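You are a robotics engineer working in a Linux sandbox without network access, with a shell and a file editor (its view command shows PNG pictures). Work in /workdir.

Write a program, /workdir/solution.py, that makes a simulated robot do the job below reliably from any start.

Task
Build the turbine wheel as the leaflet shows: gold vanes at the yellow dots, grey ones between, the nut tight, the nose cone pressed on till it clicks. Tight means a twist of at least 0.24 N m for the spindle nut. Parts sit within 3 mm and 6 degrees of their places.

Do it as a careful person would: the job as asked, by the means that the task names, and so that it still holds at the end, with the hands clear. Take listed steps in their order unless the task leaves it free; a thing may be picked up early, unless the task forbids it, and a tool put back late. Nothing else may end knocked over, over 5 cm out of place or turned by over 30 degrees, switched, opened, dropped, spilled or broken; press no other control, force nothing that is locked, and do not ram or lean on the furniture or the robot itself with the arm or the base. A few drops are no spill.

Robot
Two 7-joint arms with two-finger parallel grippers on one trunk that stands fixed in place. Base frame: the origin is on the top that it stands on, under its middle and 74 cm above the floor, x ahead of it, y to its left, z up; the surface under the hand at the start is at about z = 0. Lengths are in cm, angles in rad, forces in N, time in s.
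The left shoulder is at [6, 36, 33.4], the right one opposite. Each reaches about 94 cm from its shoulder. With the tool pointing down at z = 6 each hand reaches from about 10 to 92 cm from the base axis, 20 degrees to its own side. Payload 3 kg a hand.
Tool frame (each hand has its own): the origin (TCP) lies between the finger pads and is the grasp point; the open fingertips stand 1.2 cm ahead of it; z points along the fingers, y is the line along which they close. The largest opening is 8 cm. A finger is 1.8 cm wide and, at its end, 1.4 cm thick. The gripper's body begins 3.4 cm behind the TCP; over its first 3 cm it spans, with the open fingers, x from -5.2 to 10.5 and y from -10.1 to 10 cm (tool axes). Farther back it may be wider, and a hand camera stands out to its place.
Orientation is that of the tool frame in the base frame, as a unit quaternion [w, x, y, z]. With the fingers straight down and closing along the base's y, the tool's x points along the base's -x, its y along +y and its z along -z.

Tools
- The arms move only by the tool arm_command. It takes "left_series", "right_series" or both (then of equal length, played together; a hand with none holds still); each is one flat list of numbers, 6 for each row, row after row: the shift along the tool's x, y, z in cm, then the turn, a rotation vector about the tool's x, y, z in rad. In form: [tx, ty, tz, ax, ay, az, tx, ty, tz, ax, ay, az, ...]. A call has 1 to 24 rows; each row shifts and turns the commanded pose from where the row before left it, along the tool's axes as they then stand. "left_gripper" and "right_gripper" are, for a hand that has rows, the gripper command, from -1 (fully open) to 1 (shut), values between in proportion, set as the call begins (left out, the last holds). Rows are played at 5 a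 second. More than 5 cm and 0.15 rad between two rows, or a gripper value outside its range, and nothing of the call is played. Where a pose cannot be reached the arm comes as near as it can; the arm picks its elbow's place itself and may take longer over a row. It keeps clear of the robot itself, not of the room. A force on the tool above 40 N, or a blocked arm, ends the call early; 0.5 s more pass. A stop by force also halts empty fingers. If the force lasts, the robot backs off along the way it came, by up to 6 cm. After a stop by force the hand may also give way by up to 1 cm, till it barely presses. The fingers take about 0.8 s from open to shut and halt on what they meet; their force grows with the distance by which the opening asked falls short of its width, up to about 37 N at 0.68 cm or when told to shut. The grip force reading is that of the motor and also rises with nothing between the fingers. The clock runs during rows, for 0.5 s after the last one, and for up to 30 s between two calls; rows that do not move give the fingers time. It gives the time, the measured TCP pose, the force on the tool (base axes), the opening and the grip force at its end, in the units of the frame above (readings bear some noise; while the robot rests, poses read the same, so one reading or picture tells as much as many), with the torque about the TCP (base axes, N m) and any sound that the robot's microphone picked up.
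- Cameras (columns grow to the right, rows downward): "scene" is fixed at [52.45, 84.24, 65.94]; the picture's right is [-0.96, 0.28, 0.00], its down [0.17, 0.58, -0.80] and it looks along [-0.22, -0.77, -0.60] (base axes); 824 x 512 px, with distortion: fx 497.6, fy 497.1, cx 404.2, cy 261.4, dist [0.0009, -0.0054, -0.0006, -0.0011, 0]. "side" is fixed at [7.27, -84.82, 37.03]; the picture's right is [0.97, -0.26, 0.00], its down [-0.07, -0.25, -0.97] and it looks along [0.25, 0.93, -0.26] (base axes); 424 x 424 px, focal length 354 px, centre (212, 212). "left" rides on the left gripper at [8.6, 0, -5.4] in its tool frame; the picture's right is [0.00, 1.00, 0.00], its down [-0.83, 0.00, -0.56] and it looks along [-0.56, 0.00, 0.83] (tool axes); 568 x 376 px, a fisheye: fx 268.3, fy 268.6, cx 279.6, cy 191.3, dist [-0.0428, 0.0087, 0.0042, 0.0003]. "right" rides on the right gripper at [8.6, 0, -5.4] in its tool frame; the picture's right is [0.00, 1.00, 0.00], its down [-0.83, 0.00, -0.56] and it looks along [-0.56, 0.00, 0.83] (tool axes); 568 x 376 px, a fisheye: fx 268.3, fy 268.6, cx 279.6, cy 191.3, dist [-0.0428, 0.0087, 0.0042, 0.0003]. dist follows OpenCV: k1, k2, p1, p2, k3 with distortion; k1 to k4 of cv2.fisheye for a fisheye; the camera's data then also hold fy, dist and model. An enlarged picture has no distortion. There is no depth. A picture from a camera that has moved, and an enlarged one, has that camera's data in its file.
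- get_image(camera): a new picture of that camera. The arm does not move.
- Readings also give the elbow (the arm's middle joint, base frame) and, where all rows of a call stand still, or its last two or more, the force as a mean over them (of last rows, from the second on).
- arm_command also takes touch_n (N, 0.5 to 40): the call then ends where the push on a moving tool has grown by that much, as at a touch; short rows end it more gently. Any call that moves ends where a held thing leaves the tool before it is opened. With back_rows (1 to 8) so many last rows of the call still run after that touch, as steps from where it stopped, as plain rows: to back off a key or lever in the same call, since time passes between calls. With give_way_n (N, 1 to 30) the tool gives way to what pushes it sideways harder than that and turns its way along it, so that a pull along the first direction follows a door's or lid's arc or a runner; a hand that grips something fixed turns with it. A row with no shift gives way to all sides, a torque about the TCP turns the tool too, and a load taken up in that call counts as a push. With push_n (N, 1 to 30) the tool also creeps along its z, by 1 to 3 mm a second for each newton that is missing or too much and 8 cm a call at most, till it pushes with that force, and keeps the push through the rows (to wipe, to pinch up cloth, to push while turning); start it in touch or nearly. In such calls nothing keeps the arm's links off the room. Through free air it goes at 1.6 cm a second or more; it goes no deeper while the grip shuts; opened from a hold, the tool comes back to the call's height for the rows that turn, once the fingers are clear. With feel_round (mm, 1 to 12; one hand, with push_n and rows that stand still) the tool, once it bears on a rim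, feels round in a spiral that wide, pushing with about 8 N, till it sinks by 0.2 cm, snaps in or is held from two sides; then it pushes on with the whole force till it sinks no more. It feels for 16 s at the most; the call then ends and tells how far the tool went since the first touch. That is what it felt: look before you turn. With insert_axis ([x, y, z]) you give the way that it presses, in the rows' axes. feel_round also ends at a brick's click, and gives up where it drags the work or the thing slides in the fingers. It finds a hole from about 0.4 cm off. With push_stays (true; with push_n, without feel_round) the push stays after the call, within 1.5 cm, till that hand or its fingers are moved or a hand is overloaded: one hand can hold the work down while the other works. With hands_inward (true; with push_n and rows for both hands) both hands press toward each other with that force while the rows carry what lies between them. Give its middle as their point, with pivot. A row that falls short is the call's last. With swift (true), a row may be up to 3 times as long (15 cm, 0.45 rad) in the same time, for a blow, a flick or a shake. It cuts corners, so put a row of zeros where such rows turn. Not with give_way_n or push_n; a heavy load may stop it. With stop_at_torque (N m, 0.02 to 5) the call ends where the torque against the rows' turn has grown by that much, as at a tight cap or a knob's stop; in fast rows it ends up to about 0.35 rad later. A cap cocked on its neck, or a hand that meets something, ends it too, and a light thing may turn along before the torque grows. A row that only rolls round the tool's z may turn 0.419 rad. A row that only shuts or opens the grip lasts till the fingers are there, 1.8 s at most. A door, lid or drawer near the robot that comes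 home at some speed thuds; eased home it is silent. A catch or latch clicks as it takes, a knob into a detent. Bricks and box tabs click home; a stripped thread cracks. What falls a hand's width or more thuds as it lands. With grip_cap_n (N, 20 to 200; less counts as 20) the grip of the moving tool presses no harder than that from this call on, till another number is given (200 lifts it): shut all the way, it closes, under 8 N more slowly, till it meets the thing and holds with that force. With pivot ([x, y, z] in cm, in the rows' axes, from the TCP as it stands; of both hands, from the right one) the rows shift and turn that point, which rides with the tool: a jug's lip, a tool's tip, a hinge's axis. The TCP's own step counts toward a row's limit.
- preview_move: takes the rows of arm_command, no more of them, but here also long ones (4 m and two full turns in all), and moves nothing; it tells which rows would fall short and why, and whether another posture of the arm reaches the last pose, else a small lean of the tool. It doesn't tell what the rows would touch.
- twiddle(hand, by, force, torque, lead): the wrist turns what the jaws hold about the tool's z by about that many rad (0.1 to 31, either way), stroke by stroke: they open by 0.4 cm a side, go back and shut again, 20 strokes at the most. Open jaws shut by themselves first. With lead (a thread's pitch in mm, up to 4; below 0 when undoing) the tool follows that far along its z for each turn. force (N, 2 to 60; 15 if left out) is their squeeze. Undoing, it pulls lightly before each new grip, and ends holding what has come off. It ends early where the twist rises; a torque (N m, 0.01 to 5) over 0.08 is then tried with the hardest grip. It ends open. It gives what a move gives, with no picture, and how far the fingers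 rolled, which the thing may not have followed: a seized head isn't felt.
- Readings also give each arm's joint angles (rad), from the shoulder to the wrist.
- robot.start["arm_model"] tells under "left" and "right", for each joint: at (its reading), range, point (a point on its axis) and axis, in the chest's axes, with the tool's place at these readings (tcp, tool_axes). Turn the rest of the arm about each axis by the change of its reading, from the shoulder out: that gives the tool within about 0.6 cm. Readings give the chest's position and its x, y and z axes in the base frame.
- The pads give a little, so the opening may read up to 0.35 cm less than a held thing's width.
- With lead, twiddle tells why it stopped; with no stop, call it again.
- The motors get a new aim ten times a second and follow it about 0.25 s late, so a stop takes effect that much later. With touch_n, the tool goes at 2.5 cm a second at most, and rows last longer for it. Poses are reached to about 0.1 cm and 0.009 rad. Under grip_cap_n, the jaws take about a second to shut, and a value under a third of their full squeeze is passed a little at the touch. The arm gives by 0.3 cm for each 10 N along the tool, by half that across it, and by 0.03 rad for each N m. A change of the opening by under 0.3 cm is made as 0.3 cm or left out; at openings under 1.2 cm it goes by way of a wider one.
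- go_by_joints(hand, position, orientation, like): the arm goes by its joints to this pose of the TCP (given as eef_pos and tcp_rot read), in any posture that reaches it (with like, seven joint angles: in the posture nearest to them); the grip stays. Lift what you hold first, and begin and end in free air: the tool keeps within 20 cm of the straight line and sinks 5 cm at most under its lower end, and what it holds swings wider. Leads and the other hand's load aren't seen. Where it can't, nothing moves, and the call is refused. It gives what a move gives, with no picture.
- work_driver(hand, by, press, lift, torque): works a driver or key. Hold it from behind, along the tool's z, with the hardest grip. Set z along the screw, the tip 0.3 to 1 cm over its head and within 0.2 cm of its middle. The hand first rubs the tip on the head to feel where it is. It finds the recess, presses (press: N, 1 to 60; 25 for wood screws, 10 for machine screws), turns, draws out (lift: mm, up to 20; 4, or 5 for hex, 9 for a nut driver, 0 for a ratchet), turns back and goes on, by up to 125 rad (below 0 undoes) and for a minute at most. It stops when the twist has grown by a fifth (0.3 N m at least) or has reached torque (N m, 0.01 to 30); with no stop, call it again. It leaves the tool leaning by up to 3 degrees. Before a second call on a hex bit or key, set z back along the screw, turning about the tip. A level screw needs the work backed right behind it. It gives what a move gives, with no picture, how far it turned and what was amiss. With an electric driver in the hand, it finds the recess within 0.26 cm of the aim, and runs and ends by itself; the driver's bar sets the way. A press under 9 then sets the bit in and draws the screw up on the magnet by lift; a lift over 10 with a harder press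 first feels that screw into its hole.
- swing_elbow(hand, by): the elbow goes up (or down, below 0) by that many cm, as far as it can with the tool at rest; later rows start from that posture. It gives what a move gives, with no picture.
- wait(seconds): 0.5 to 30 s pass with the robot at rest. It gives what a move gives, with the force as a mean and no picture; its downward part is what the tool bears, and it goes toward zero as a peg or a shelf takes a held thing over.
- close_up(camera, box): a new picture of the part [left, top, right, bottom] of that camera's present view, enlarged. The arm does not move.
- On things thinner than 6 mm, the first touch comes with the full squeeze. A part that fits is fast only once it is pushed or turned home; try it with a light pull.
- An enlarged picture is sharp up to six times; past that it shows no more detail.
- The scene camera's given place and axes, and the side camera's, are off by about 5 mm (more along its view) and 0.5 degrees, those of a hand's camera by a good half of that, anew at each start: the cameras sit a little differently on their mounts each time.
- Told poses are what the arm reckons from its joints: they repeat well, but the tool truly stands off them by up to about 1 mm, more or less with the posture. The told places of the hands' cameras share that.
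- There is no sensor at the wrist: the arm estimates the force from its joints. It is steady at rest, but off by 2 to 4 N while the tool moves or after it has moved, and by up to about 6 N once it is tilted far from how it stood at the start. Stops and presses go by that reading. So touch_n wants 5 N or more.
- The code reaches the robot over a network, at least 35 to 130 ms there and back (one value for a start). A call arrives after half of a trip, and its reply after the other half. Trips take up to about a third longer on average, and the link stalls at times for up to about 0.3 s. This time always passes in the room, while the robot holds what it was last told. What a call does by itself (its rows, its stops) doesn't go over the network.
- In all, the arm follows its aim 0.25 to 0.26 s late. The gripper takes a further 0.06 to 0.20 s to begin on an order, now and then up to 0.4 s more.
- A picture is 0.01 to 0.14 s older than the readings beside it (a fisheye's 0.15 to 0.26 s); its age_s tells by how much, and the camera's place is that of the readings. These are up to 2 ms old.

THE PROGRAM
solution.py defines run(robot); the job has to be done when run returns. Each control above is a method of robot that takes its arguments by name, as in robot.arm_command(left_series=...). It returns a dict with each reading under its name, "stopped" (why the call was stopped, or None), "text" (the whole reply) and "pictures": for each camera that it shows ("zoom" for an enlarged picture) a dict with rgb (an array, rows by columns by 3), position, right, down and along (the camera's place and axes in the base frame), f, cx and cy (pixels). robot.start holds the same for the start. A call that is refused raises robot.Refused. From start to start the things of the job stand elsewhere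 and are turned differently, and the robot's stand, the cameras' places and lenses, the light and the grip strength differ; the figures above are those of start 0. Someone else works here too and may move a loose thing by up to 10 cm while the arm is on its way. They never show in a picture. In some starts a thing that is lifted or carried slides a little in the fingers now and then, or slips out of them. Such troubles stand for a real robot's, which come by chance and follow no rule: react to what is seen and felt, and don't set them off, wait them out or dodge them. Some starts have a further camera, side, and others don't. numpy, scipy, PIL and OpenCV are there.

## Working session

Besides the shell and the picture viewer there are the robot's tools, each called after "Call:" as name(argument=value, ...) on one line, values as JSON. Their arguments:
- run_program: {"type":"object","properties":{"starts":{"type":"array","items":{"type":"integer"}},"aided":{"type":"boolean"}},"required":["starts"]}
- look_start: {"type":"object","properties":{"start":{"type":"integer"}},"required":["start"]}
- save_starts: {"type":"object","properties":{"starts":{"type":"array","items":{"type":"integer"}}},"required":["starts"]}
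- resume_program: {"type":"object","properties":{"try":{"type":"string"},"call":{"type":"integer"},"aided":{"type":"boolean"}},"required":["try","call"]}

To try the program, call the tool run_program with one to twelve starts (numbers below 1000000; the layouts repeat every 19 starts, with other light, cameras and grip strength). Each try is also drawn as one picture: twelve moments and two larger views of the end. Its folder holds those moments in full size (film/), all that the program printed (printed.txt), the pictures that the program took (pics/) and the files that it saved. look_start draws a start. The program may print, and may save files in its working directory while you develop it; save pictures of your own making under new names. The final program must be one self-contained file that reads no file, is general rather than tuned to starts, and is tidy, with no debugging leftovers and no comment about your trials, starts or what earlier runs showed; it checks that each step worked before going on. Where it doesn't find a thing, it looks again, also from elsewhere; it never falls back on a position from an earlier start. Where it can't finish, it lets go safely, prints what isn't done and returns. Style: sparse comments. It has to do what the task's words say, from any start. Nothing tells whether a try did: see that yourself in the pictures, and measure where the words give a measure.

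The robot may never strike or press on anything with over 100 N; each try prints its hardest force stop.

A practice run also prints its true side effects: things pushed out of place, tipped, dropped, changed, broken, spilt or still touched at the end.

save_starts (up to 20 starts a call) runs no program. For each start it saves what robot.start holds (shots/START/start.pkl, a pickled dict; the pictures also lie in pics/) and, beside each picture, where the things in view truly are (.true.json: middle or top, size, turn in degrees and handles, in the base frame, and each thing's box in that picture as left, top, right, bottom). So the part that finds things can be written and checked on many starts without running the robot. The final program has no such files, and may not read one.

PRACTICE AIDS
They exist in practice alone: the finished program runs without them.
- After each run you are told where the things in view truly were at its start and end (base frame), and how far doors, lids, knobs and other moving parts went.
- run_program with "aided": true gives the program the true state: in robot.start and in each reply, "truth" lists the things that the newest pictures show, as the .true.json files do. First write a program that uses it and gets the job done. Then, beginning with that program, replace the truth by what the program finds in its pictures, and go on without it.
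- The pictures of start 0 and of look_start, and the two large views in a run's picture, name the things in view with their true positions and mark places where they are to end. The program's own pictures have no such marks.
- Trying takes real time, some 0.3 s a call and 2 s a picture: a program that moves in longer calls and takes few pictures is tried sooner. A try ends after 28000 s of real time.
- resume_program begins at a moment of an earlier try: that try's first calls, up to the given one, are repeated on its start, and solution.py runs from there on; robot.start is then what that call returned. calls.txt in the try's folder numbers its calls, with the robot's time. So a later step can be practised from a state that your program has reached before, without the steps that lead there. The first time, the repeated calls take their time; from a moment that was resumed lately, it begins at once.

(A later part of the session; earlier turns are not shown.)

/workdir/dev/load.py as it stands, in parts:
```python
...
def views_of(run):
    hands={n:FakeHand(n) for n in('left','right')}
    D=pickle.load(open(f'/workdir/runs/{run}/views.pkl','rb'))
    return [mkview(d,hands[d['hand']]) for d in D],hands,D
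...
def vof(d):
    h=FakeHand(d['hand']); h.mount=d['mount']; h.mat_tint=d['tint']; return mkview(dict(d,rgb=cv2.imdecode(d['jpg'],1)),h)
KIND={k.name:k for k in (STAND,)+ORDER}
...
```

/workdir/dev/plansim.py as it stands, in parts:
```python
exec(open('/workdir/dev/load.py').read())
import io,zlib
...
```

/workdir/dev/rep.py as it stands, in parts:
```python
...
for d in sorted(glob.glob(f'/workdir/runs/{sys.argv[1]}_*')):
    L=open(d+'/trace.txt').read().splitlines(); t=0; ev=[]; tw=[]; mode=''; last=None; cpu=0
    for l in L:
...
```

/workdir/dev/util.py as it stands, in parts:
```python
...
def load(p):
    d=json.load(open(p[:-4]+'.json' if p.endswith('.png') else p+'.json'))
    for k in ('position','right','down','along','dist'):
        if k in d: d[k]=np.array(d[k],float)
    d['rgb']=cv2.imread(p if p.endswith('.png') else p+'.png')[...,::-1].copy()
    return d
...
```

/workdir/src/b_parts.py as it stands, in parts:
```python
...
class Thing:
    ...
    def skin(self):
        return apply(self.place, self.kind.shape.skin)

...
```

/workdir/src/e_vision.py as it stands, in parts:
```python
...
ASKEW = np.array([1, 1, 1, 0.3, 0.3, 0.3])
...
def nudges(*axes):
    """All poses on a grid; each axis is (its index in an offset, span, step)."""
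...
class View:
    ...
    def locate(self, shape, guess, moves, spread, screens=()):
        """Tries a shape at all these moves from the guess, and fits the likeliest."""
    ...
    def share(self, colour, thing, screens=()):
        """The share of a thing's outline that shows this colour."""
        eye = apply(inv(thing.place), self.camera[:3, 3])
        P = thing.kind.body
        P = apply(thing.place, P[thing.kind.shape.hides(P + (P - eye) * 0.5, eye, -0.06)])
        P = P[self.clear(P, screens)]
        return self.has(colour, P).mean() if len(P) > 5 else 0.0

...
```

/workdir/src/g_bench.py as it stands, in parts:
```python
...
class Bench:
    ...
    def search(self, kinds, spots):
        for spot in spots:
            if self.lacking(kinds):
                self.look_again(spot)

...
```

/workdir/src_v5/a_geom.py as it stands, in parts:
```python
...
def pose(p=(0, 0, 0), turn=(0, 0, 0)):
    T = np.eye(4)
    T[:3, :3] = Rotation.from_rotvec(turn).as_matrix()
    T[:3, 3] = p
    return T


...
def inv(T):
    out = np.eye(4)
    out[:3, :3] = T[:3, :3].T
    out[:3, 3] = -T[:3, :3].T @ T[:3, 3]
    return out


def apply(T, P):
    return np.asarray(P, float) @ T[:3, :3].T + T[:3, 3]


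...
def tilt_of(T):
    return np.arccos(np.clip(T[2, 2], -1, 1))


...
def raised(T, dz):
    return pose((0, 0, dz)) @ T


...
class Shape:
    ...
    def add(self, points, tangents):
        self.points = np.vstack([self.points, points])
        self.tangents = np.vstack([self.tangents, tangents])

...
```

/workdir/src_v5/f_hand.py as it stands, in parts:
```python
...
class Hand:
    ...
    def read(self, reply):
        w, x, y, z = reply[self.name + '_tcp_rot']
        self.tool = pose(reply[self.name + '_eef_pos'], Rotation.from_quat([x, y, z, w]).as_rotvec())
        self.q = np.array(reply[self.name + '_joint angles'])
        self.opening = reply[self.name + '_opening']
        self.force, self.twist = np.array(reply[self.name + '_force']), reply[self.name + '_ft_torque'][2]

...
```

```bash
cd /workdir; cat > /tmp/a.py <<'EOF'
exec(open('/workdir/dev/load.py').read())
PERCHES=raised(nudges((0,2.1,0.3),(1,2.1,0.3),(2,1.6,0.8),(3,0.4,0.2),(4,0.4,0.2)),1.6)
out=[]
for run in sorted(glob.glob('/workdir/runs/04[26]_*'))+sorted(glob.glob('/workdir/runs/039_*')):
    Ls=open(run+'/trace.txt').read().splitlines(); D=None; seen=set()
    for i,l in enumerate(Ls):
        if not l.startswith('== take'): continue
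        name=re.search(r"'(.*?)'",l)[1]
        j=next((j for j in range(i+1,min(i+40,len(Ls))) if Ls[j].startswith((' view','==','!!'))),None)
        if j is None or not Ls[j].startswith(' view'): continue
        sc=float(re.search(r'score (\S+)',Ls[j+1])[1])
        if sc>=0.7: continue
        n=int(Ls[j].split()[1]); res=next(x for x in Ls[j:] if x.startswith(('==','!!')))
        D=D or pickle.load(open(run+'/views.pkl','rb')); d=D[n]; v=vof(d); F=d['fits']; kind=KIND[name]
        key=(name,tuple((F[0][2][:2,3]/2).round()),res[:30],round(sc,1))
        if key in seen: continue
        seen.add(key)
        scr=[Thing(KIND[k],p) for k,p in d['built']]
        best=max(F[:-1],key=lambda f:f[4]); t0=time.time()
        per=[]
        for p in (F[0][2],best[3]):
            m=pose(apply(p,kind.middle)); per.append(v.locate(kind.shape,p,inv(p)@m@PERCHES@inv(m)@p,ASKEW,scr))
        f=max(per,key=lambda f:f.score); T=Thing(kind,f.place)
        print(run[-11:],n,name[:9],f'flat {sc:.2f} best {best[4]:.2f} askew {F[-1][4]:.2f} perch {per[0].score:.2f} {per[1].score:.2f} low {T.skin[:,2].min():.1f} tilt {tilt_of(f.place):.2f} share {v.share(kind.colour,T,scr):.2f} {time.time()-t0:.0f}s',res[:46].replace('SETBACK the ','').split('[')[0],flush=True)
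EOF
python3 /tmp/a.py
```

```text
042_start68 49 gold vane flat 0.00 best 0.00 askew 0.00 perch 0.00 0.00 low 0.0 tilt 0.00 share 0.00 2s !! gold vane is not where it was
042_start68 93 grey vane flat 0.66 best 0.66 askew 0.68 perch 0.68 0.68 low -0.0 tilt 1.54 share 0.94 2s !! grey vane needs another grip
042_start71 81 grey vane flat 0.52 best 0.57 askew 0.64 perch 0.62 0.68 low 1.0 tilt 1.56 share 0.91 2s !! grey vane is not where it was
042_start71 229 grey vane flat 0.55 best 0.56 askew 0.64 perch 0.62 0.68 low 0.3 tilt 1.54 share 0.91 2s !! grey vane is not where it was
042_start73 80 nut flat 0.67 best 0.69 askew 0.66 perch 0.71 0.69 low 0.3 tilt 0.01 share 0.79 2s == fit_in 
042_start83 65 grey vane flat 0.68 best 0.68 askew 0.69 perch 0.69 0.69 low -0.0 tilt 0.01 share 0.56 2s == set_aside 
046_start66 75 cover pla flat 0.68 best 0.82 askew 0.84 perch 0.84 0.84 low 0.0 tilt 0.00 share 0.95 3s !! cover plate needs another grip
046_start67 45 disc flat 0.23 best 0.23 askew 0.89 perch 0.89 0.89 low -0.0 tilt 0.21 share 0.93 3s == fit_in 
046_start80 38 sleeve flat 0.22 best 0.29 askew 0.40 perch 0.84 0.36 low 2.0 tilt 0.09 share 1.00 3s !! sleeve is not where it was
046_start80 40 sleeve flat 0.25 best 0.32 askew 0.32 perch 0.89 0.33 low 2.0 tilt 0.08 share 1.00 2s !! sleeve is not where it was
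046_start80 44 sleeve flat 0.29 best 0.34 askew 0.32 perch 0.33 0.43 low 0.7 tilt 1.99 share 0.84 3s !! sleeve is not where it was
046_start80 46 sleeve flat 0.37 best 0.37 askew 0.52 perch 0.34 0.37 low 0.4 tilt 0.08 share 1.00 2s !! sleeve is not where it was
046_start85 81 grey vane flat 0.66 best 0.66 askew 0.68 perch 0.66 0.66 low -0.2 tilt 0.05 share 0.21 2s !! grey vane is not where it was
046_start85 84 grey vane flat 0.68 best 0.68 askew 0.70 perch 0.70 0.70 low -0.1 tilt 3.13 share 0.60 2s == set_aside 
046_start86 43 disc flat 0.26 best 0.26 askew 0.87 perch 0.87 0.87 low 0.0 tilt 0.12 share 0.94 3s !! disc needs another grip
046_start88 24 disc flat 0.30 best 0.30 askew 0.80 perch 0.80 0.80 low 0.0 tilt 0.10 share 0.97 2s == fit_in 
039_start49 16 grey vane flat 0.69 best 0.69 askew 0.71 perch 0.71 0.71 low -0.1 tilt 0.01 share 0.71 2s == set_aside 
039_start49 24 grey vane flat 0.69 best 0.69 askew 0.70 perch 0.70 0.70 low -0.0 tilt 0.01 share 0.35 2s == set_aside 
039_start53 17 gold vane flat 0.03 best 0.18 askew 0.27 perch 0.21 0.44 low 0.0 tilt 1.61 share 0.00 2s !! gold vane is not where it was
039_start54 30 gold vane flat 0.51 best 0.56 askew 0.65 perch 0.48 0.60 low 0.4 tilt 1.58 share 0.79 2s !! gold vane was missed by the fin
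039_start60 14 grey vane flat 0.00 best 0.00 askew 0.07 perch 0.06 0.21 low -0.3 tilt 0.38 share 0.00 2s !! grey vane is not where it was
039_start61 88 nut flat 0.67 best 0.71 askew 0.71 perch 0.72 0.70 low 0.0 tilt 0.04 share 0.80 2s == fit_in 
039_start64 65 grey vane flat 0.62 best 0.62 askew 0.64 perch 0.64 0.64 low -0.1 tilt 0.01 share 0.55 2s == set_aside 
```

```bash
cd /workdir; ls; wc -l src/*.py; cat dev/mk.sh; ls runs 2>/dev/null | tail -5
```

```text
dev
pics
runs
shots
solution.py
src
src_v1
src_v2
src_v3
src_v4
src_v5
start0
  180 src/a_geom.py
  194 src/b_parts.py
   92 src/c_arm.py
   96 src/d_space.py
  261 src/e_vision.py
  219 src/f_hand.py
  144 src/g_bench.py
  487 src/h_job.py
 1673 total
#!/bin/bash
cd /workdir; cat src/*.py "$@" > solution.py; python3 -c "import ast;ast.parse(open('solution.py').read())"
046_start80
046_start82
046_start85
046_start86
046_start88
```

```bash
cd /workdir; cat src/a_geom.py src/b_parts.py
```

```text
"""Builds the turbine wheel: sleeve, disc, gold vanes, grey vanes, cover, washer, nut, nose cone.

Lengths are in cm. A pose is a 4 x 4 matrix. All looking is done with the hand cameras, by
fitting the edges of a model of each part to enlarged pictures.
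"""
from collections import Counter, namedtuple
from contextlib import suppress
from functools import cache
from itertools import product

import cv2
import numpy as np
from scipy.ndimage import binary_fill_holes
from scipy.optimize import least_squares
from scipy.sparse.csgraph import shortest_path
from scipy.spatial.distance import cdist
from scipy.spatial.transform import Rotation

PI = np.pi


def pose(p=(0, 0, 0), turn=(0, 0, 0)):
    T = np.eye(4)
    T[:3, :3] = Rotation.from_rotvec(turn).as_matrix()
    T[:3, 3] = p
    return T


def flat(x, y, z=0.0, yaw=0.0):
    return pose((x, y, z), (0, 0, yaw))


def downward(yaw, pitch=0.0):
    """A tool that points down with its camera side toward yaw, that side lifted by pitch."""
    return flat(0, 0, 0, yaw) @ pose(turn=(PI, 0, 0)) @ pose(turn=(0, pitch, 0))


def inv(T):
    out = np.eye(4)
    out[:3, :3] = T[:3, :3].T
    out[:3, 3] = -T[:3, :3].T @ T[:3, 3]
    return out


def apply(T, P):
    return np.asarray(P, float) @ T[:3, :3].T + T[:3, 3]


def turn_of(T):
    return Rotation.from_matrix(T[:3, :3]).as_rotvec()


def turned(T):
    return pose(turn=turn_of(T))


def yaw_of(T):
    return np.arctan2(T[1, 0], T[0, 0])


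def tilt_of(T):
    return np.arccos(np.clip(T[2, 2], -1, 1))


def lean_of(tool):
    return PI - tilt_of(tool)


def wrap(a, period=2 * PI):
    return (a + period / 2) % period - period / 2


def norm(v):
    return np.linalg.norm(v, axis=-1)


def raised(T, dz):
    return pose((0, 0, dz)) @ T


def at_height(T, z):
    return raised(T, z - T[2, 3])


def polygon(r, n, phase=0.0):
    a = phase + 2 * PI * np.arange(n) / n
    return np.c_[r * np.cos(a), r * np.sin(a)]


def level(points, z):
    return np.c_[points, np.full(len(points), z)]


def rectangle(x0, x1, y0, y1):
    return np.array([[x0, y0], [x1, y0], [x1, y1], [x0, y1]], float)


def along(a, b, gap):
    """Points between a and b about gap apart, and the line's direction at each."""
    a, b = np.array(a, float), np.array(b, float)
    n = max(1, int(round(norm(b - a) / gap)) - 1)
    return a + np.outer((np.arange(n) + 1) / (n + 1), b - a), np.tile((b - a) / norm(b - a), (n, 1))


class Shape:
    """A part's visible edges as sample points, its solids, and points on its skin to keep clear of."""

    def __init__(self, gap):
        self.gap = gap
        self.points, self.tangents, self.skin = np.zeros((3, 0, 3))
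        self.flanks, self.prisms, self.tubes = [], [], []

    def add(self, points, tangents):
        self.points = np.vstack([self.points, points])
        self.tangents = np.vstack([self.tangents, tangents])

    def line(self, a, b):
        self.add(*along(a, b, self.gap))

    def loop(self, corners, z):
        for a, b in zip(corners, np.roll(corners, -1, 0)):
            self.line([*a, z], [*b, z])

    def circle(self, r, z, centre=(0, 0)):
        c = polygon(1, max(12, int(2 * PI * r / self.gap)))
        self.add(level(r * c + centre, z), level(c[:, ::-1] * [-1, 1], 0))

    def prism(self, corners, z0, z1, edges=True):
        ahead = np.roll(corners, -1, 0)
        n = (ahead - corners)[:, ::-1] * [1, -1] / norm(ahead - corners)[:, None]
        self.prisms.append((np.vstack([level(n, 0), [0, 0, 1], [0, 0, -1]]), np.r_[(n * corners).sum(1), z1, -z0]))
        rim = np.vstack([corners] + [along(a, b, 0.7)[0] for a, b in zip(corners, ahead) if norm(b - a) > 1])
        self.skin = np.vstack([self.skin] + [level(rim, z) for z in np.linspace(z0, z1, 2 + int(z1 - z0))])
        if edges:
            self.loop(corners, z0)
            self.loop(corners, z1)
            for c in corners:
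                self.line([*c, z0], [*c, z1])

    def tube(self, bore, r, z0, z1, rims=(0, 1), top=None):
        """A turned solid of radius r, tapering to the radius top if that is given."""
        top = top or r
        self.tubes.append((bore, top, z0, z1))
        for radius, z in np.linspace((r, z0), (top, z1), 2 + int(z1 - z0)):
            self.skin = np.vstack([self.skin, level(polygon(radius, 3 + int(8 * radius)), z)])
        for i in rims:
            self.circle((r, top)[i], (z0, z1)[i])
        if z1 - z0 > 0.5:
            self.flanks.append((r, z0, top, z1))

    def hides(self, P, eye, margin=-0.004):
        """Which of the points P lie behind a solid, seen from eye (both in the part's frame)."""
        D = eye - P
        t0 = 0.04 / norm(D)
        hidden = np.zeros(len(P), bool)
        with np.errstate(divide='ignore', invalid='ignore'):
            for A, b in self.prisms:
                slope, room = D @ A.T + 1e-12, b + margin - P @ A.T
                t = room / slope
                enter = np.maximum(np.where(slope < 0, t, -np.inf).max(1), t0)
                hidden |= enter < np.minimum(np.where(slope > 0, t, np.inf).min(1), 1)
            for bore, r, z0, z1 in self.tubes:
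                ta, tb = (z0 - margin - P[:, 2]) / D[:, 2], (z1 + margin - P[:, 2]) / D[:, 2]
                lo, hi = np.maximum(np.minimum(ta, tb), t0), np.minimum(np.maximum(ta, tb), 1)
                mid = np.clip(-(P[:, :2] * D[:, :2]).sum(1) / ((D[:, :2] ** 2).sum(1) + 1e-12), lo, hi)
                near, first, last = (norm(P[:, :2] + t[:, None] * D[:, :2]) for t in (mid, lo, hi))
                hidden |= (lo < hi) & (near < r + margin) & (np.maximum(first, last) > bore - margin)
        return hidden

    def visible(self, eye):
        parts = [(self.points, self.tangents)]
        rho, phi = np.hypot(eye[0], eye[1]), np.arctan2(eye[1], eye[0])
        for r0, z0, r1, z1 in self.flanks:
            c = (r0 + (r1 - r0) / (z1 - z0) * (eye[2] - z0)) / max(rho, 1e-6)
            for a in (phi + np.arccos(c), phi - np.arccos(c)) if abs(c) < 1 else ():
                u = np.array([np.cos(a), np.sin(a)])
                parts.append(along([*(r0 * u), z0], [*(r1 * u), z1], self.gap))
        P, T = np.vstack([p for p, _ in parts]), np.vstack([t for _, t in parts])
        keep = ~self.hides(P, eye)
        return P[keep], T[keep]


def stand_shape():
    s = Shape(0.25)
    s.tube(0, 6.49, 0, 1.04)
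    s.tube(0, 1.875, 1.04, 3.97)
    s.prism(polygon(1.09, 6), 3.97, 9.28)
    s.tube(0, 0.595, 9.5, 12.45, rims=())
    s.tube(0, 0.4, 12.6, 13.55, rims=())
    for screw in polygon(5.21, 3, PI):
        s.circle(0.168, 1.52, screw)
    return s


def ring_shape(bore, r, height):
    s = Shape(0.16)
    s.tube(bore, r, 0, height)
    s.circle(bore + 0.1, height)
    s.circle(bore + 0.1, 0)
    return s


def disc_shape():
    s = Shape(0.25)
    s.tube(0, 5.59, 0, 0.3)
    s.tube(1.0, 1.69, 0.3, 4.12, rims=(1,))
    s.loop(polygon(1.13, 6, PI / 6), 4.12)
    s.loop(polygon(3.31, 12, PI / 12), 2.53)
    s.loop(polygon(4.10, 12, PI / 12), 2.53)
    s.tubes.append((3.25, 3.96, 0.3, 2.53))
    s.skin = np.vstack([s.skin, level(polygon(3.3, 24), 2.53)])
    for dot in polygon(3.61, 6):
        s.circle(0.325, 2.53, dot)
    for k in range(12):
        turn = flat(0, 0, 0, (2 * k + 1) * PI / 12)[:2, :2].T
        foot = np.array([[4.095, -0.385], [5.107, -0.99], [5.2, 0], [5.107, 0.99], [4.095, 0.385]]) @ turn
        s.prism(foot, 0.3, 2.39, edges=False)
        s.loop(np.array([[4.192, -0.33], [5.026, -0.826], [5.11, 0], [5.026, 0.826], [4.192, 0.33]]) @ turn, 2.53)
        for i in (1, 3):
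            s.line([*foot[i], 0.3], [*foot[i], 2.39])
    return s


def vane_shape():
    s = Shape(0.2)
    s.prism(np.array([[-2.73, -0.636], [-1.515, -0.31], [-1.515, 0.31], [-2.73, 0.636]]), 0.03, 2.17)
    s.prism(rectangle(-1.515, -1.25, -1.145, 1.145), 0.03, 2.17)
    s.prism(np.array([[-1.25, -0.45], [2.44, -0.65], [2.44, 0.65], [-1.25, 0.45]]), 0.2, 2.0, edges=False)
    s.prism(rectangle(2.44, 2.75, -1.3, 1.3), 0.03, 2.17)
    return s


def cover_shape():
    s = Shape(0.25)
    s.tube(1.78, 5.4, 0, 0.3, rims=(1,))
    s.tube(1.78, 2.4, 0.3, 1.9)
    s.circle(1.78, 1.9)
    return s


def cone_shape():
    s = Shape(0.14)
    s.tube(0, 1.8, 0, 1.2, rims=(0,))
    s.tube(0, 1.8, 1.2, 2.35, rims=(), top=1.49)
    s.tube(0, 1.49, 2.35, 3.45, rims=(), top=0.88)
    s.tube(0, 0.88, 3.45, 4.15, rims=(1,), top=0.28)
    return s


Grip = namedtuple('Grip', 'tool width lay', defaults=[np.eye(4)])
LEANS = (0, 0.3, -0.3, 0.55, -0.5, 0.75, 0.9)


def lowest_tcp(pitch):
    """The height that keeps the fingertips just off the table."""
    return 1.2 * np.cos(pitch) + 0.95 * abs(np.sin(pitch)) + 0.17


def grip(x, y, z, width, yaw=0.0, pitch=0.0):
    """The tool's pose in a part's frame."""
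    return Grip(pose((x, y, max(z, lowest_tcp(pitch)))) @ downward(yaw, pitch), width)


class Kind:
    """A kind of part. Its frame has z up along the spindle and the origin on its underside.

    seats are its places in the frame of its host, spins the turns that leave it looking the same,
    grips the holds to build with, spare_grips lists of holds that only serve to move it (the surest
    list first), and topples the turns by which it may come to rest in other ways.
    """

    def __init__(self, name, colour, shape, host=None, seats=(), grips=(), spare_grips=(), spins=12, turns=(0,), topples=()):
        self.name, self.colour, self.shape, self.host, self.seats = name, colour, shape, host, seats
        self.grips, self.spare_grips, self.turns = grips, spare_grips, turns
        self.spins = [flat(0, 0, 0, 2 * PI * k / spins) for k in range(spins)]
        self.low, self.high = shape.skin.min(0), shape.skin.max(0)
        self.middle = np.array([0, 0, self.high[2] / 2])
        self.radius = norm(shape.skin - self.middle).max()
        self.body = np.random.default_rng(0).uniform(self.low, self.high, (600, 3))
        self.rests = [np.eye(4)] + [self.grounded(topple) for topple in topples]

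    def grounded(self, T):
        """The part turned as in T, with its middle over the origin and its lowest point on the table."""
        return pose((*-apply(T, self.middle)[:2], -apply(T, self.shape.skin)[:, 2].min())) @ T


def round_kind(name, colour, shape, host, seat, height, width, **more):
    spare = [grip(0, 0, height, width, pitch=pitch) for pitch in LEANS]
    return Kind(name, colour, shape, host, [seat], [grip(0, 0, height, width)], [spare], **more)


def vane_kind(colour, first):
    seats = [flat(0, 0, 0, k * PI / 6) @ pose((6.85, 0, 0.3)) for k in range(first, 12, 2)]
    grips = [grip(2.85, 0, 2.0, 2.6, pitch=pitch) for pitch in (0, -0.2, 0.2, 0.35)]
    square = [(2.6, 0, 2.6, 0), (-1.4, 0, 2.3, 0), (0, 0, 5.5, PI / 2)]
    skew = [(x, y * side, width, yaw * side) for side in (1, -1) for x, y, width, yaw in
            [(2.8, 0, 2.6, 0.25), (2.8, 0, 2.5, 0.45), (-1.5, 0, 2.3, 0.3), (0, 0.33, 5.8, PI / 2 + 0.34)]]
    spare = [[grip(x, y, 1.4, width, yaw + turn, pitch) for (x, y, width, yaw), turn, pitch in product(holds, (0, PI), LEANS)]
             for holds in (square, skew + [(-2.9, 0, 1.3, 0)])]
    spare[1] += [grip(3.1, 0, 2.5, 2.6, pitch=pitch) for pitch in (0, -0.2, 0.2)]
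    return Kind(colour + ' vane', colour, VANE, DISC, seats, grips, spare, spins=1, turns=(0, PI),
                topples=[pose(turn=(0, -0.04, 0)) @ pose(turn=(PI / 2, 0, 0)), ON_EDGE, inv(ON_EDGE)])


ON_EDGE = pose(turn=(0, PI / 2, 0))
VANE = vane_shape()
STAND = Kind('stand', 'blue', stand_shape(), turns=np.arange(12) * PI / 18)
SLEEVE = round_kind('sleeve', 'gold', ring_shape(1.145, 1.885, 1.6), STAND, flat(0, 0, 4.0), 1.6, 3.8, topples=[ON_EDGE])
DISC = round_kind('disc', 'grey', disc_shape(), STAND, flat(0, 0, 5.6, PI / 6), 4.2, 3.4,
                  spins=6, turns=np.arange(8) * PI / 24)
GOLD, GREY = vane_kind('gold', 0), vane_kind('grey', 1)
COVER = round_kind('cover plate', 'grey', cover_shape(), DISC, flat(0, 0, 2.53), 1.8, 4.8)
WASHER = round_kind('washer', 'grey', ring_shape(0.64, 2.2, 0.9), STAND, flat(0, 0, 10.0), 1.35, 4.4, topples=[ON_EDGE])
NUT = round_kind('nut', 'grey', ring_shape(0.63, 1.78, 1.42), STAND, flat(0, 0, 10.9), 1.35, 3.6, topples=[ON_EDGE])
CONE = round_kind('nose cone', 'red', cone_shape(), STAND, flat(0, 0, 12.4), 1.35, 3.6,
                  topples=[pose(turn=(0, PI / 2 + 0.2, 0))])
ORDER = (SLEEVE, DISC, GOLD, GREY, COVER, WASHER, NUT, CONE)

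SPINDLE_TIP, PITCH_MM, TIGHT = 13.6, 1.75, 0.24
# The palm keeps the TCP above LOWEST_ON_SPINDLE. The thread and the cone's catch hold their parts up at LET_GO.
LOWEST_ON_SPINDLE, LET_GO = 10.5, {WASHER: 10.15, NUT: 12.0, CONE: 12.65}
# A vane hangs outward in its slot till the cover is clamped on it.
DROOP = pose((-1.25, 0, 0)) @ pose(turn=(0, 0.09, 0)) @ pose((1.25, 0, 0))
# Only the camber of its blade tells a vane from one that is upside down.
UPSIDE_DOWN = pose((0, 0, 2.2), (PI, 0, 0))
BLADE = np.array([[[x, y, 1.1 + z] for y, z in section] for x, section in (
    (-0.9, [(-0.5, 0.83), (-0.39, 0.96), (0.02, 0.82), (0.41, 0.41), (0.5, -0.04), (0.39, -0.64), (0.09, -1.06)]),
    (2.1, [(-0.79, 0.67), (-0.6, 0.79), (0.01, 0.68), (0.43, 0.26), (0.54, -0.2), (0.57, -0.6), (0.48, -0.93)]))])


class Thing:
    def __init__(self, kind, place):
        self.kind, self.place = kind, place

    @property
    def middle(self):
        return apply(self.place, self.kind.middle)

    @property
    def skin(self):
        return apply(self.place, self.kind.shape.skin)

    @property
    def upright(self):
        return tilt_of(self.place) < 0.5

    @property
    def on_end(self):
        return self.kind.shape is VANE and abs(self.place[2, 0]) > 0.7

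    @property
    def aloft(self):
        return self.middle[2] > 4

    def spare_grips(self):
        """For a fallen part: the holds by which a tilt of the hand turns it toward upright, then those that only move it."""
        if self.upright:
            return self.kind.spare_grips
        kind, up, tumbles, shifts = self.kind, self.place[2, :3], [], []
        lengthwise, upper_plate = kind.shape is VANE and not self.on_end, (3.0 if up[0] > 0 else -2.0) * self.on_end
        axle = self.place[:3, :3] @ ((1, 0, 0) if lengthwise or up[2] < -0.8 else np.cross(up, (0, 0, 1)))
        x, y, z = apply(self.place, (upper_plate, 0, min(kind.middle[2], 1.1)))
        frame = inv(self.place) @ flat(x, y, 0, np.arctan2(axle[1], axle[0]))
        holds = [(0, PI / 2)] + ([(2.8, 0), (-1.4, 0), (-2.5, 0)] if lengthwise else [(0, 0)] if self.on_end else [])
        for (ahead, yaw), turn, pitch in product(holds, (0, PI), LEANS):
            tool = frame @ grip(ahead, 0, z, 0, yaw + turn, pitch).tool
            skin = apply(inv(tool), kind.shape.skin)
            width = np.ptp(skin[np.hypot(skin[:, 0], skin[:, 2]) < 1.7, 1])
            shifts.append(Grip(tool, width, turned(self.place)))
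            for after in (-0.45, 0.9):
                lay = downward(0, after) @ inv(tool)
                if not ahead and abs(after - pitch) > 1.15 and lay[2, 2] > up[2] + 0.5:
                    tumbles.append(Grip(tool, width, turned(lay)))
        return [tumbles, shifts]
```

```bash
cd /workdir; cat src/e_vision.py
```

```text
MOUNT = pose((8.6, 0, -5.4))
MOUNT[:3, :3] = Rotation.from_matrix([[0, -0.8268, -0.5625], [1, 0, 0], [0, -0.5625, 0.8268]]).as_matrix()
FISHEYE_F, FISHEYE_CENTRE = 266.0, np.array([279.6, 191.3])
SIGHT = np.array([-np.sin(0.38), 0, np.cos(0.38)])
COLOURS = ('mat', 'red', 'gold', 'blue', 'grey')
Fit = namedtuple('Fit', 'place score weight')

# A spread says how far a part may be from where it is expected: shifts and turns in its own frame.
FREE = np.array([1, 1, 1, 0.1, 0.1, 0.1])
ASKEW = np.array([1, 1, 1, 0.3, 0.3, 0.3])


def lying(place):
    """The spread of a part that can only slide and turn on the table."""
    vertical = np.abs(place[2, :3]) > 0.7
    return np.r_[np.where(vertical, 0.04, 1), np.where(vertical, 0.5, 0.004 if place[2, 2] > 0.9 else 0.03)]


def offset(A, B):
    D = inv(A) @ B
    return np.r_[D[:3, 3], turn_of(D)]


def nudges(*axes):
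    """All poses on a grid; each axis is (its index in an offset, span, step)."""
    values = [[0.0]] * 6
    for index, span, step in axes:
        values[index] = np.linspace(-span, span, 1 + 2 * int(round(span / step)))
    rows = np.array(list(product(*values)))
    T = np.tile(np.eye(4), (len(rows), 1, 1))
    T[:, :3, 3], T[:, :3, :3] = rows[:, :3], Rotation.from_rotvec(rows[:, 3:]).as_matrix()
    return T


NEARBY = nudges((0, 1.05, 0.15), (1, 1.05, 0.15), (5, 0.15, 0.05))
TILTS = nudges((0, 0.6, 0.2), (1, 0.6, 0.2), (2, 0.6, 0.6), (3, 0.3, 0.15), (4, 0.3, 0.15))


class View:
    """An enlarged picture of a hand's camera."""

    def __init__(self, picture, hand):
        self.rgb, self.f = picture['rgb'], picture['f']
        self.centre = np.array([picture['cx'], picture['cy']])
        axes = Rotation.from_matrix(np.c_[picture['right'], picture['down'], picture['along']]).as_matrix()
        self.tool = pose(hand.tool[:3, 3])
        self.tool[:3, :3] = axes @ MOUNT[:3, :3].T
        self.hand, self.opening = hand, hand.opening
        self.size = np.array(self.rgb.shape[1::-1])
        self.soft = cv2.GaussianBlur(16 * np.sqrt(self.rgb.astype(np.float32) + 8), (0, 0), 1.0)
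        logs = np.log(cv2.GaussianBlur(self.rgb.astype(np.float32), (0, 0), 1.2) + 6)
        tint = logs[..., [0, 2]] - logs[..., 1:2]
        if hand.mat_tint is None:
            hand.mat_tint = np.median(tint[(tint[..., 0] < -0.08) & (tint[..., 1] < -0.05)], 0)
        red, blue = np.moveaxis(tint - hand.mat_tint, -1, 0)
        tests = [(abs(red) < 0.12) & (abs(blue) < 0.16), (red > 0.7) & (blue > -0.4), blue < -0.3,
                 (blue > 0.4) & (red < 0.2), (red > 0) & (blue > -0.16)]
        self.colour = np.select(tests, range(len(COLOURS)), len(COLOURS)).astype(np.uint8)
        self.fingers = Shape(1)
        for x0, y0, z0, x1, y1, z1 in finger_boxes(self.opening):
            self.fingers.prism(rectangle(x0, x1, y0, y1), z0, z1, edges=False)

    @property
    def camera(self):
        return self.tool @ self.hand.mount

    def project(self, P):
        Q = apply(inv(self.camera), P)
        return self.centre + self.f * Q[..., :2] / np.maximum(Q[..., 2:], 0.1)

    def shows(self, pixels, margin=0):
        return ((pixels >= margin) & (pixels <= self.size - 1 - margin)).all(-1)

    def lookup(self, pixels):
        u, v = np.moveaxis(np.clip(pixels.round(), 0, self.size - 1).astype(int), -1, 0)
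        return v, u

    def has(self, colour, P):
        pixels = self.project(P)
        return self.shows(pixels) & (self.colour[self.lookup(pixels)] == COLOURS.index(colour))

    def clear(self, P, screens=()):
        """Which points are in the picture, with neither the fingers nor these things in front of them."""
        keep = self.shows(self.project(P), 6)
        for shape, place in [(self.fingers, self.tool)] + [(t.kind.shape, t.place) for t in screens]:
            keep &= ~shape.hides(apply(inv(place), P), apply(inv(place), self.camera[:3, 3]), 0.02)
        return keep

    def exposed(self, shape, place, screens):
        P, tangents = shape.visible(apply(inv(place), self.camera[:3, 3]))
        keep = self.clear(apply(place, P), screens)
        return P[keep], tangents[keep]

    def edges_near(self, P, tangents, reach):
        """For each point of a model's edge, the picture's edge across from it, its normal and its strength."""
        pixels = self.project(P)
        t = self.project(P + 0.01 * tangents) - pixels
        t /= norm(t)[:, None] + 1e-9
        n, steps = t[:, ::-1] * [-1, 1], np.arange(-reach - 2, reach + 3)
        grid = pixels[:, None, None] + steps[:, None, None] * n[:, None, None] + np.linspace(-3, 3, 5)[:, None] * t[:, None, None]
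        grid = grid.astype(np.float32).reshape(len(P), -1, 2)
        profile = cv2.remap(self.soft, grid, None, cv2.INTER_LINEAR, borderMode=cv2.BORDER_REPLICATE)
        profile = profile.reshape(len(P), len(steps), 5, 3).mean(2)
        slope = norm(profile[:, 2:] - profile[:, :-2]) / 2
        before, peak, after = slope[:, :-2], slope[:, 1:-1], slope[:, 2:]
        merit = np.where((peak >= after) & (peak > before), np.sqrt(peak), 0) * np.exp(-(steps[2:-2] / reach) ** 2)
        best = np.arange(len(P)), merit.argmax(1)
        a, b, c = before[best], peak[best], after[best]
        across = steps[2:-2][best[1]] + np.clip(0.5 * (a - c) / np.minimum(a - 2 * b + c, -1e-6), -1, 1)
        return pixels + across[:, None] * n, n, np.clip((b - 1.5) / 4, 0, 1) * (merit[best] > 0)

    def edge_maps(self, reach):
        """For eight directions, how near each pixel is to an edge that runs that way."""
        gx, gy = (cv2.Sobel(self.soft, -1, dx, 1 - dx, scale=1 / 8) for dx in (1, 0))
        xx, yy, xy = (gx * gx).sum(2), (gy * gy).sum(2), (gx * gy).sum(2)
        strength, angle = np.clip((np.sqrt(xx + yy) - 2) / 4, 0, 1), np.arctan2(2 * xy, xx - yy) + np.float32(PI)
        kernel = cv2.getStructuringElement(cv2.MORPH_ELLIPSE, (2 * reach - 1,) * 2)
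        maps = [strength * np.maximum(np.cos(angle - k * np.float32(PI / 4)), 0) ** 2 for k in range(8)]
        return np.array([cv2.GaussianBlur(cv2.dilate(m, kernel), (0, 0), reach / 2) for m in maps])

    def fit(self, shape, guess, spread, screens=(), start=None, reaches=(6, 4, 3)):
        """Moves a shape till its edges lie on the picture's. The score is the share of edges found."""
        T = guess if start is None else start
        for reach in reaches:
            P, tangents = self.exposed(shape, T, screens)
            if len(P) < 20:
                return Fit(T, 0.0, np.zeros((6, 6)))
            target, n, strength = self.edges_near(apply(T, P), tangents @ T[:3, :3].T, reach)
            for _ in range(6):
                M = inv(self.camera) @ T
                Q = apply(M, P)
                miss = ((self.centre + self.f * Q[:, :2] / Q[:, 2:] - target) * n).sum(1)
                pull = np.c_[n, -(n * Q[:, :2]).sum(1) / Q[:, 2]] * self.f / Q[:, 2:] @ M[:3, :3]
                J = np.c_[pull, np.cross(P, pull)]
                w = 0.25 * strength / (1 + (miss / max(0.8, reach / 4)) ** 2)
                weight = J.T @ (J * w[:, None])
                step = -np.linalg.solve(weight + np.diag(spread ** -2), J.T @ (w * miss) + offset(guess, T) / spread ** 2)
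                T = T @ pose(step[:3], step[3:])
        tolerance = max(1.0, 0.03 * self.f / Q[:, 2].mean())
        return Fit(T, np.mean(strength * np.exp(-0.5 * (miss / tolerance) ** 2)), weight)

    def locate(self, shape, guess, moves, spread, screens=()):
        """Tries a shape at all these moves from the guess, and fits the likeliest."""
        P, tangents = self.exposed(shape, guess, screens)
        if len(P) < 20:
            return Fit(guess, 0.0, np.zeros((6, 6)))
        some = np.random.default_rng(0).permutation(len(P))[:160]
        places = guess @ moves
        pixels, ahead = (self.project(p[some] @ places[:, :3, :3].transpose(0, 2, 1) + places[:, None, :3, 3])
                         for p in (P, P + 0.01 * tangents))
        way = np.round(np.arctan2(*np.moveaxis(ahead - pixels, -1, 0)[::-1]) * 8 / PI).astype(int) % 8
        reach = max(2, round(0.08 * self.f / norm(guess[:3, 3] - self.camera[:3, 3])))
        merit = (self.edge_maps(reach)[(way, *self.lookup(pixels))] * self.shows(pixels)).mean(1)
        fits = []
        for _ in range(3):
            k = merit.argmax()
            fits.append(self.fit(shape, guess, spread, screens, places[k], (2 * reach + 2, reach + 2, 4, 3)))
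            merit[norm(pixels - pixels[k]).mean(1) < 2.5 * reach] = -1
        return max(fits, key=lambda fit: fit.score)

    def share(self, colour, thing, screens=()):
        """The share of a thing's outline that shows this colour."""
        eye = apply(inv(thing.place), self.camera[:3, 3])
        P = thing.kind.body
        P = apply(thing.place, P[thing.kind.shape.hides(P + (P - eye) * 0.5, eye, -0.06)])
        P = P[self.clear(P, screens)]
        return self.has(colour, P).mean() if len(P) > 5 else 0.0

    def plan(self, z, scale=6, half=30):
        """The colours on a level plane, seen from above, where it is paler than the mat, and the grid of these places."""
        eye, ahead = self.camera[:3, 3], self.camera[:3, :3] @ np.r_[self.size / 2 - self.centre, self.f]
        middle = np.round(eye + ahead * (z - eye[2]) / ahead[2])
        steps = np.arange(-half * scale, half * scale + 1) / scale
        grid = np.stack([*np.meshgrid(middle[0] + steps, middle[1] + steps), np.full((len(steps),) * 2, z)], -1)
        pixels = self.project(grid)
        colours, light = np.where(self.shows(pixels), self.colour[self.lookup(pixels)], 255), self.soft.mean(2)[self.lookup(pixels)]
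        pale = (colours == COLOURS.index('grey')) & (light > 1.08 * np.median(np.r_[light[colours == 0], 0]))
        return colours, pale, grid


@cache
def outlines(kind, fallen, scale=6):
    """For each way that a part can lie: weights that average over its outline from above, and over a band round it."""
    half, found = int((kind.radius + 1.5) * scale), []
    grid = np.stack(np.meshgrid(*[np.arange(-half, half + 1) / scale] * 2), -1).reshape(-1, 2)
    for yaw in np.arange(36) * PI / 18 if fallen or kind.shape is VANE else [0.0]:
        back = inv(flat(0, 0, 0, yaw) @ kind.rests[fallen])
        inside = kind.shape.hides(apply(back, level(grid, -1)), apply(back, (0, 0, 1e4))).reshape(2 * half + 1, -1)
        apart = cv2.distanceTransform(np.uint8(~binary_fill_holes(inside)), cv2.DIST_L2, 3) / scale
        band = (apart > 0.6) & (apart < 1.2)
        found.append((yaw, inside / inside.sum(), band / band.sum()))
    return found


def detect(view, kinds, upset=()):
    """The parts of these kinds in a view from above. The upset kinds may have toppled, or lie on the pale cover."""
    (colours, pale, grid), found = view.plan(1.1), []
    for kind, fallen in [(kind, i) for kind in kinds for i in range(len(kind.rests) if kind in upset else 1)]:
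        ground, ways = (colours == 0) | pale & (kind in upset and kind not in (DISC, COVER, NUT)), outlines(kind, fallen)
        own, ground = np.float32((colours == COLOURS.index(kind.colour)) & ~ground), np.float32(ground)
        merits = [cv2.filter2D(own, -1, inside) + 0.7 * cv2.filter2D(ground, -1, band) - 0.7 for _, inside, band in ways]
        merit, way = np.max(merits, 0), np.argmax(merits, 0)
        for _ in range(len(kind.seats) + 4):
            at = np.unravel_index(merit.argmax(), merit.shape)
            if merit[at] < 0.66:
                break
            turns = np.arange(4) * PI / 2 if fallen else kind.turns
            guesses = [flat(*grid[at][:2], 0, ways[way[at]][0] + turn) @ kind.rests[fallen] for turn in turns]
            fit = max((view.fit(kind.shape, g, lying(g), reaches=(7, 5, 3, 2)) for g in guesses), key=lambda f: f.score)
            thing = Thing(kind, fit.place)
            doubtful = thing.on_end and fit.score + view.share(kind.colour, thing) < 1.62
            if fit.score > 0.42 and fit.score + merit[at] > 1.25 and not doubtful:
                found.append((fit.score + merit[at] + 0.1 * kind.radius, thing))
            merit[norm(grid - grid[at]) < 0.9 * kind.radius] = 0
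    kept = []
    for _, thing in sorted(found, key=lambda f: -f[0]):
        kept += [] if any(overlap(thing, other) for other in kept) else [thing]
    return kept


def blade_match(view, place):
    """How well the outline of a vane's blade lies on edges of the picture."""
    eye, x = apply(inv(place), view.camera[:3, 3]), np.array([1.0, 0, 0])
    sections = np.linspace(*BLADE, 16)
    across = signed_angle(([0, 0, 1.1] - eye) * (1 - x), (sections - eye) * (1 - x), x)
    P = apply(place, np.vstack([sections[np.arange(16), k] for k in (across.argmin(1), across.argmax(1))]))
    scale = view.f / norm(eye)
    target, n, strength = view.edges_near(P, np.tile(place[:3, 0], (len(P), 1)), int(0.25 * scale))
    miss = ((view.project(P) - target) * n).sum(1) / scale
    return np.mean(strength * np.exp(-0.5 * (miss / 0.06) ** 2))


def recognise(view, thing, screens, upset):
    """The place of a loose part, seen from close by, or None. One that fits badly may have fallen over or lie askew."""
    kind = thing.kind

    def near(place):
        middle = pose(apply(place, kind.middle))
        return view.locate(kind.shape, place, inv(place) @ middle @ NEARBY @ inv(middle) @ place, lying(place), screens)

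    fit = near(thing.place)
    if fit.score < 0.7:
        rivals = [fit] + [near(flat(*thing.middle[:2], 0, yaw_of(thing.place) + turn) @ rest)
                          for rest in kind.rests for turn in np.arange(12) * PI / 6]
        best = max(rivals, key=lambda f: f.score)
        askew = view.locate(kind.shape, best.place, TILTS, ASKEW, screens)
        fit = max((fit, 0.3), (best, 0.15), (askew, 0), key=lambda o: o[0].score + o[1])[0]
    if fit.score < (0.4 if tilt_of(fit.place) < 0.5 else 0.58):
        return None
    flipped = fit.place @ UPSIDE_DOWN
    if upset and kind.shape is VANE and blade_match(view, flipped) > blade_match(view, fit.place) + 0.15:
        return flipped
    return fit.place


def overlap(a, b):
    """Whether two things cannot both be there. The cover's brim can bear another part."""
    reach = max(2.4 if t.kind is COVER and a.kind is not b.kind else min(-t.kind.low[0], t.kind.high[1]) for t in (a, b))
    return norm(a.middle - b.middle) < reach + 0.4
```

```bash
cd /workdir; cat src/g_bench.py
```

```text
class GiveUp(Exception):
    """The job cannot be finished."""


SURVEY = [(42, 0), (42, 30), (42, -30), (16, -22), (16, 22), (36, -56), (12, -56), (36, 58), (12, 56), (16, 0)]
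ROUND = np.arange(12) * PI / 6


class Bench:
    """The two hands, and what they have seen of the table."""

    def __init__(self, robot):
        self.hands = [Hand(name, robot) for name in ('left', 'right')]
        self.room = Room([hand.arm.shoulder for hand in self.hands])
        for hand, other in zip(self.hands, self.hands[::-1]):
            hand.room, hand.other = self.room, other
        self.cells = np.stack(np.meshgrid(np.arange(-20, 91.0), np.arange(-90, 91.0), [0.0]), -1)[:, :, 0]
        self.mat = np.zeros(self.cells.shape[:2], np.float32)
        self.random = np.random.default_rng(1)
        self.upset = set()

    def view_of(self, point, distance, radius, pitches, yaws=ROUND, hands=None):
        """Takes a hand's camera to where it sees a point; None if there is no such place."""
        for pitch in pitches:
            found = filter(None, (hand.vantage(point, distance, [pitch], yaws) for hand in hands or self.hands))
            for reach in sorted(found, key=lambda r: r.cost + 0.3 * (r.hand.park is not None)):
                try:
                    reach.hand.go(reach)
                except Setback:
                    reach.hand.note_failure()
                    continue
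                return reach.hand.look(point, radius)
        return None

    def overhead(self, spot, hands=None):
        """A view from above. The mat's map gets 1 where it has shown and -1 where something else has."""
        view = self.view_of(np.array([*spot[:2], 0.0]), 46, 23, (0.38, 0.15, 0.6, -0.1, 0.8), hands=hands)
        if view:
            self.mat[view.shows(view.project(self.cells), 25) & (self.mat == 0)] = -1
            self.mat[view.has('mat', self.cells)] = 1
        return view

    def spots(self):
        """Places to look down on: all over the table, then all over again from other angles."""
        return SURVEY + [np.add(spot, self.random.uniform(-11, 11, 2)) for spot in SURVEY]

    def find_leaflet(self):
        """Its foot is a straight edge of its width, with mat in front of it and at both ends."""
        half, best = Room.LEAFLET[0] / 2, (2.0, None)
        grid = level(np.stack(np.meshgrid(*[np.arange(-28, 29.0)] * 2), -1).reshape(-1, 2), 0)
        for yaw in np.arange(-0.6, 0.61, 0.03):
            x, y = apply(flat(0, 0, 0, -yaw), grid)[:, :2].T.reshape(2, 57, 57)
            front, under = (abs(x + 1.5) < 1.5) & (abs(y) < half), (abs(x - 2.5) < 2.5) & (abs(y) < half)
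            ends, beyond = under & (abs(y) > half - 3), (abs(x - 2.5) < 2.5) & (abs(abs(y) - half - 1.5) < 1.5)
            kernel = sum(k * m / m.sum() for k, m in ((1, front), (-0.5, under), (-0.5, ends), (1, beyond)))
            merit = cv2.filter2D(self.mat, -1, kernel, borderType=cv2.BORDER_CONSTANT)
            if merit.max() > best[0]:
                best = merit.max(), flat(*self.cells.reshape(-1, 3)[merit.argmax()], yaw)
        return best[1]

    def find_fixtures(self):
        views, stands = [], []
        for spot in self.spots():
            view = self.overhead(spot)
            if view:
                views.append(view)
                stands = stands or detect(view, [STAND])
            foot = self.find_leaflet() if len(views) >= 3 else None
            if stands and foot is not None:
                self.room.built.append(stands[0])
                self.room.set_leaflet(foot)
                return views
        raise GiveUp('the stand or the leaflet is not to be seen')

    def calibrate(self):
        """Finds how each camera sits on its hand, and the stand's exact place, from views all round it."""
        stand, sightings = self.room.built[0], []
        point = apply(stand.place, (0, 0, 5))
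        moves = nudges((0, 1, 0.17), (1, 1, 0.17), (2, 0.6, 0.3))
        for i, hand in enumerate(self.hands):
            for k in range(8):
                if sum(j == i for j, *_ in sightings) == 4:
                    break
                yaws = k * PI / 2 + (k > 3) * PI / 4 + np.array([0, 0.3, -0.3])
                view = self.view_of(point, 21, 9, [(0.05, 0.4), (0.4, 0.05)][k % 2], yaws, [hand])
                if not view:
                    continue
                fit = view.locate(STAND.shape, stand.place, moves, FREE)
                if not sightings:
                    fit = view.locate(STAND.shape, fit.place, nudges((5, PI / 3, 0.02)), FREE)
                    stand.place = flat(*stand.place[:3, 3], yaw_of(fit.place))
                if fit.score > 0.45:
                    doubt = np.linalg.inv(fit.weight) + np.diag(np.repeat([0.04, 0.001], 3) ** 2)
                    sightings.append((i, view.tool, inv(view.camera) @ fit.place, np.linalg.inv(np.linalg.cholesky(doubt))))
            if sum(j == i for j, *_ in sightings) < 2:
                raise GiveUp(f'the {hand.name} camera gets no good view of the stand')

        def misses(x):
            mounts, place = [MOUNT @ pose(m[:3], m[3:]) for m in x[3:].reshape(2, 6)], flat(x[0], x[1], 0, x[2])
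            return np.concatenate([scale @ offset(seen, inv(tool @ mounts[i]) @ place) for i, tool, seen, scale in sightings]
                                  + [x[3:] / np.tile(np.repeat([0.3, 0.006], 3), 2)])

        x = least_squares(misses, np.r_[stand.place[:2, 3], yaw_of(stand.place), np.zeros(12)], loss='soft_l1', f_scale=2).x
        stand.place = flat(x[0], x[1], 0, x[2])
        for hand, m in zip(self.hands, x[3:].reshape(2, 6)):
            hand.mount = MOUNT @ pose(m[:3], m[3:])

    def note(self, view):
        """Brings the list of loose parts up to date with a view from above."""
        room = self.room
        kinds = [kind for kind in ORDER if sum(t.kind is kind for t in room.built) < len(kind.seats)]
        screens = room.built[1:] + [t for t in room.loose if t.aloft]
        seen = [t for t in detect(view, kinds, self.upset) if ball_gap(level([t.middle], 0), room.body) > -2
                and norm((t.middle - room.built[0].middle)[:2]) > 6.5 and norm((t.middle - room.leaflet[:, :3])[:, :2]).min() > 2
                and not in_the_way(view.camera[:3, 3], t.middle, room.leaflet)
                and view.clear(t.skin, screens).mean() > 0.6]
        gone = [t for t in room.loose if view.clear(t.skin).mean() > 0.8 and view.share('mat', t) > 0.95]
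        room.loose = [t for t in room.loose if t not in gone and not any(overlap(t, s) for s in seen)]
        for thing in sorted(seen, key=lambda t: not t.upright):
            if thing.upright or self.lacking([thing.kind]):
                room.loose.append(thing)

    def lacking(self, kinds):
        things = self.room.loose + self.room.built + [hand.load for hand in self.hands if hand.load]
        return [kind for kind in kinds if sum(t.kind is kind for t in things) < len(kind.seats)]

    def look_again(self, spot):
        view = self.overhead(spot)
        if view:
            self.note(view)

    def search(self, kinds, spots):
        for spot in spots:
            if self.lacking(kinds):
                self.look_again(spot)

    def survey(self):
        views = self.find_fixtures()
        self.calibrate()
        for view in views:
            self.note(view)
        self.search(ORDER, self.spots()[len(views):])
```

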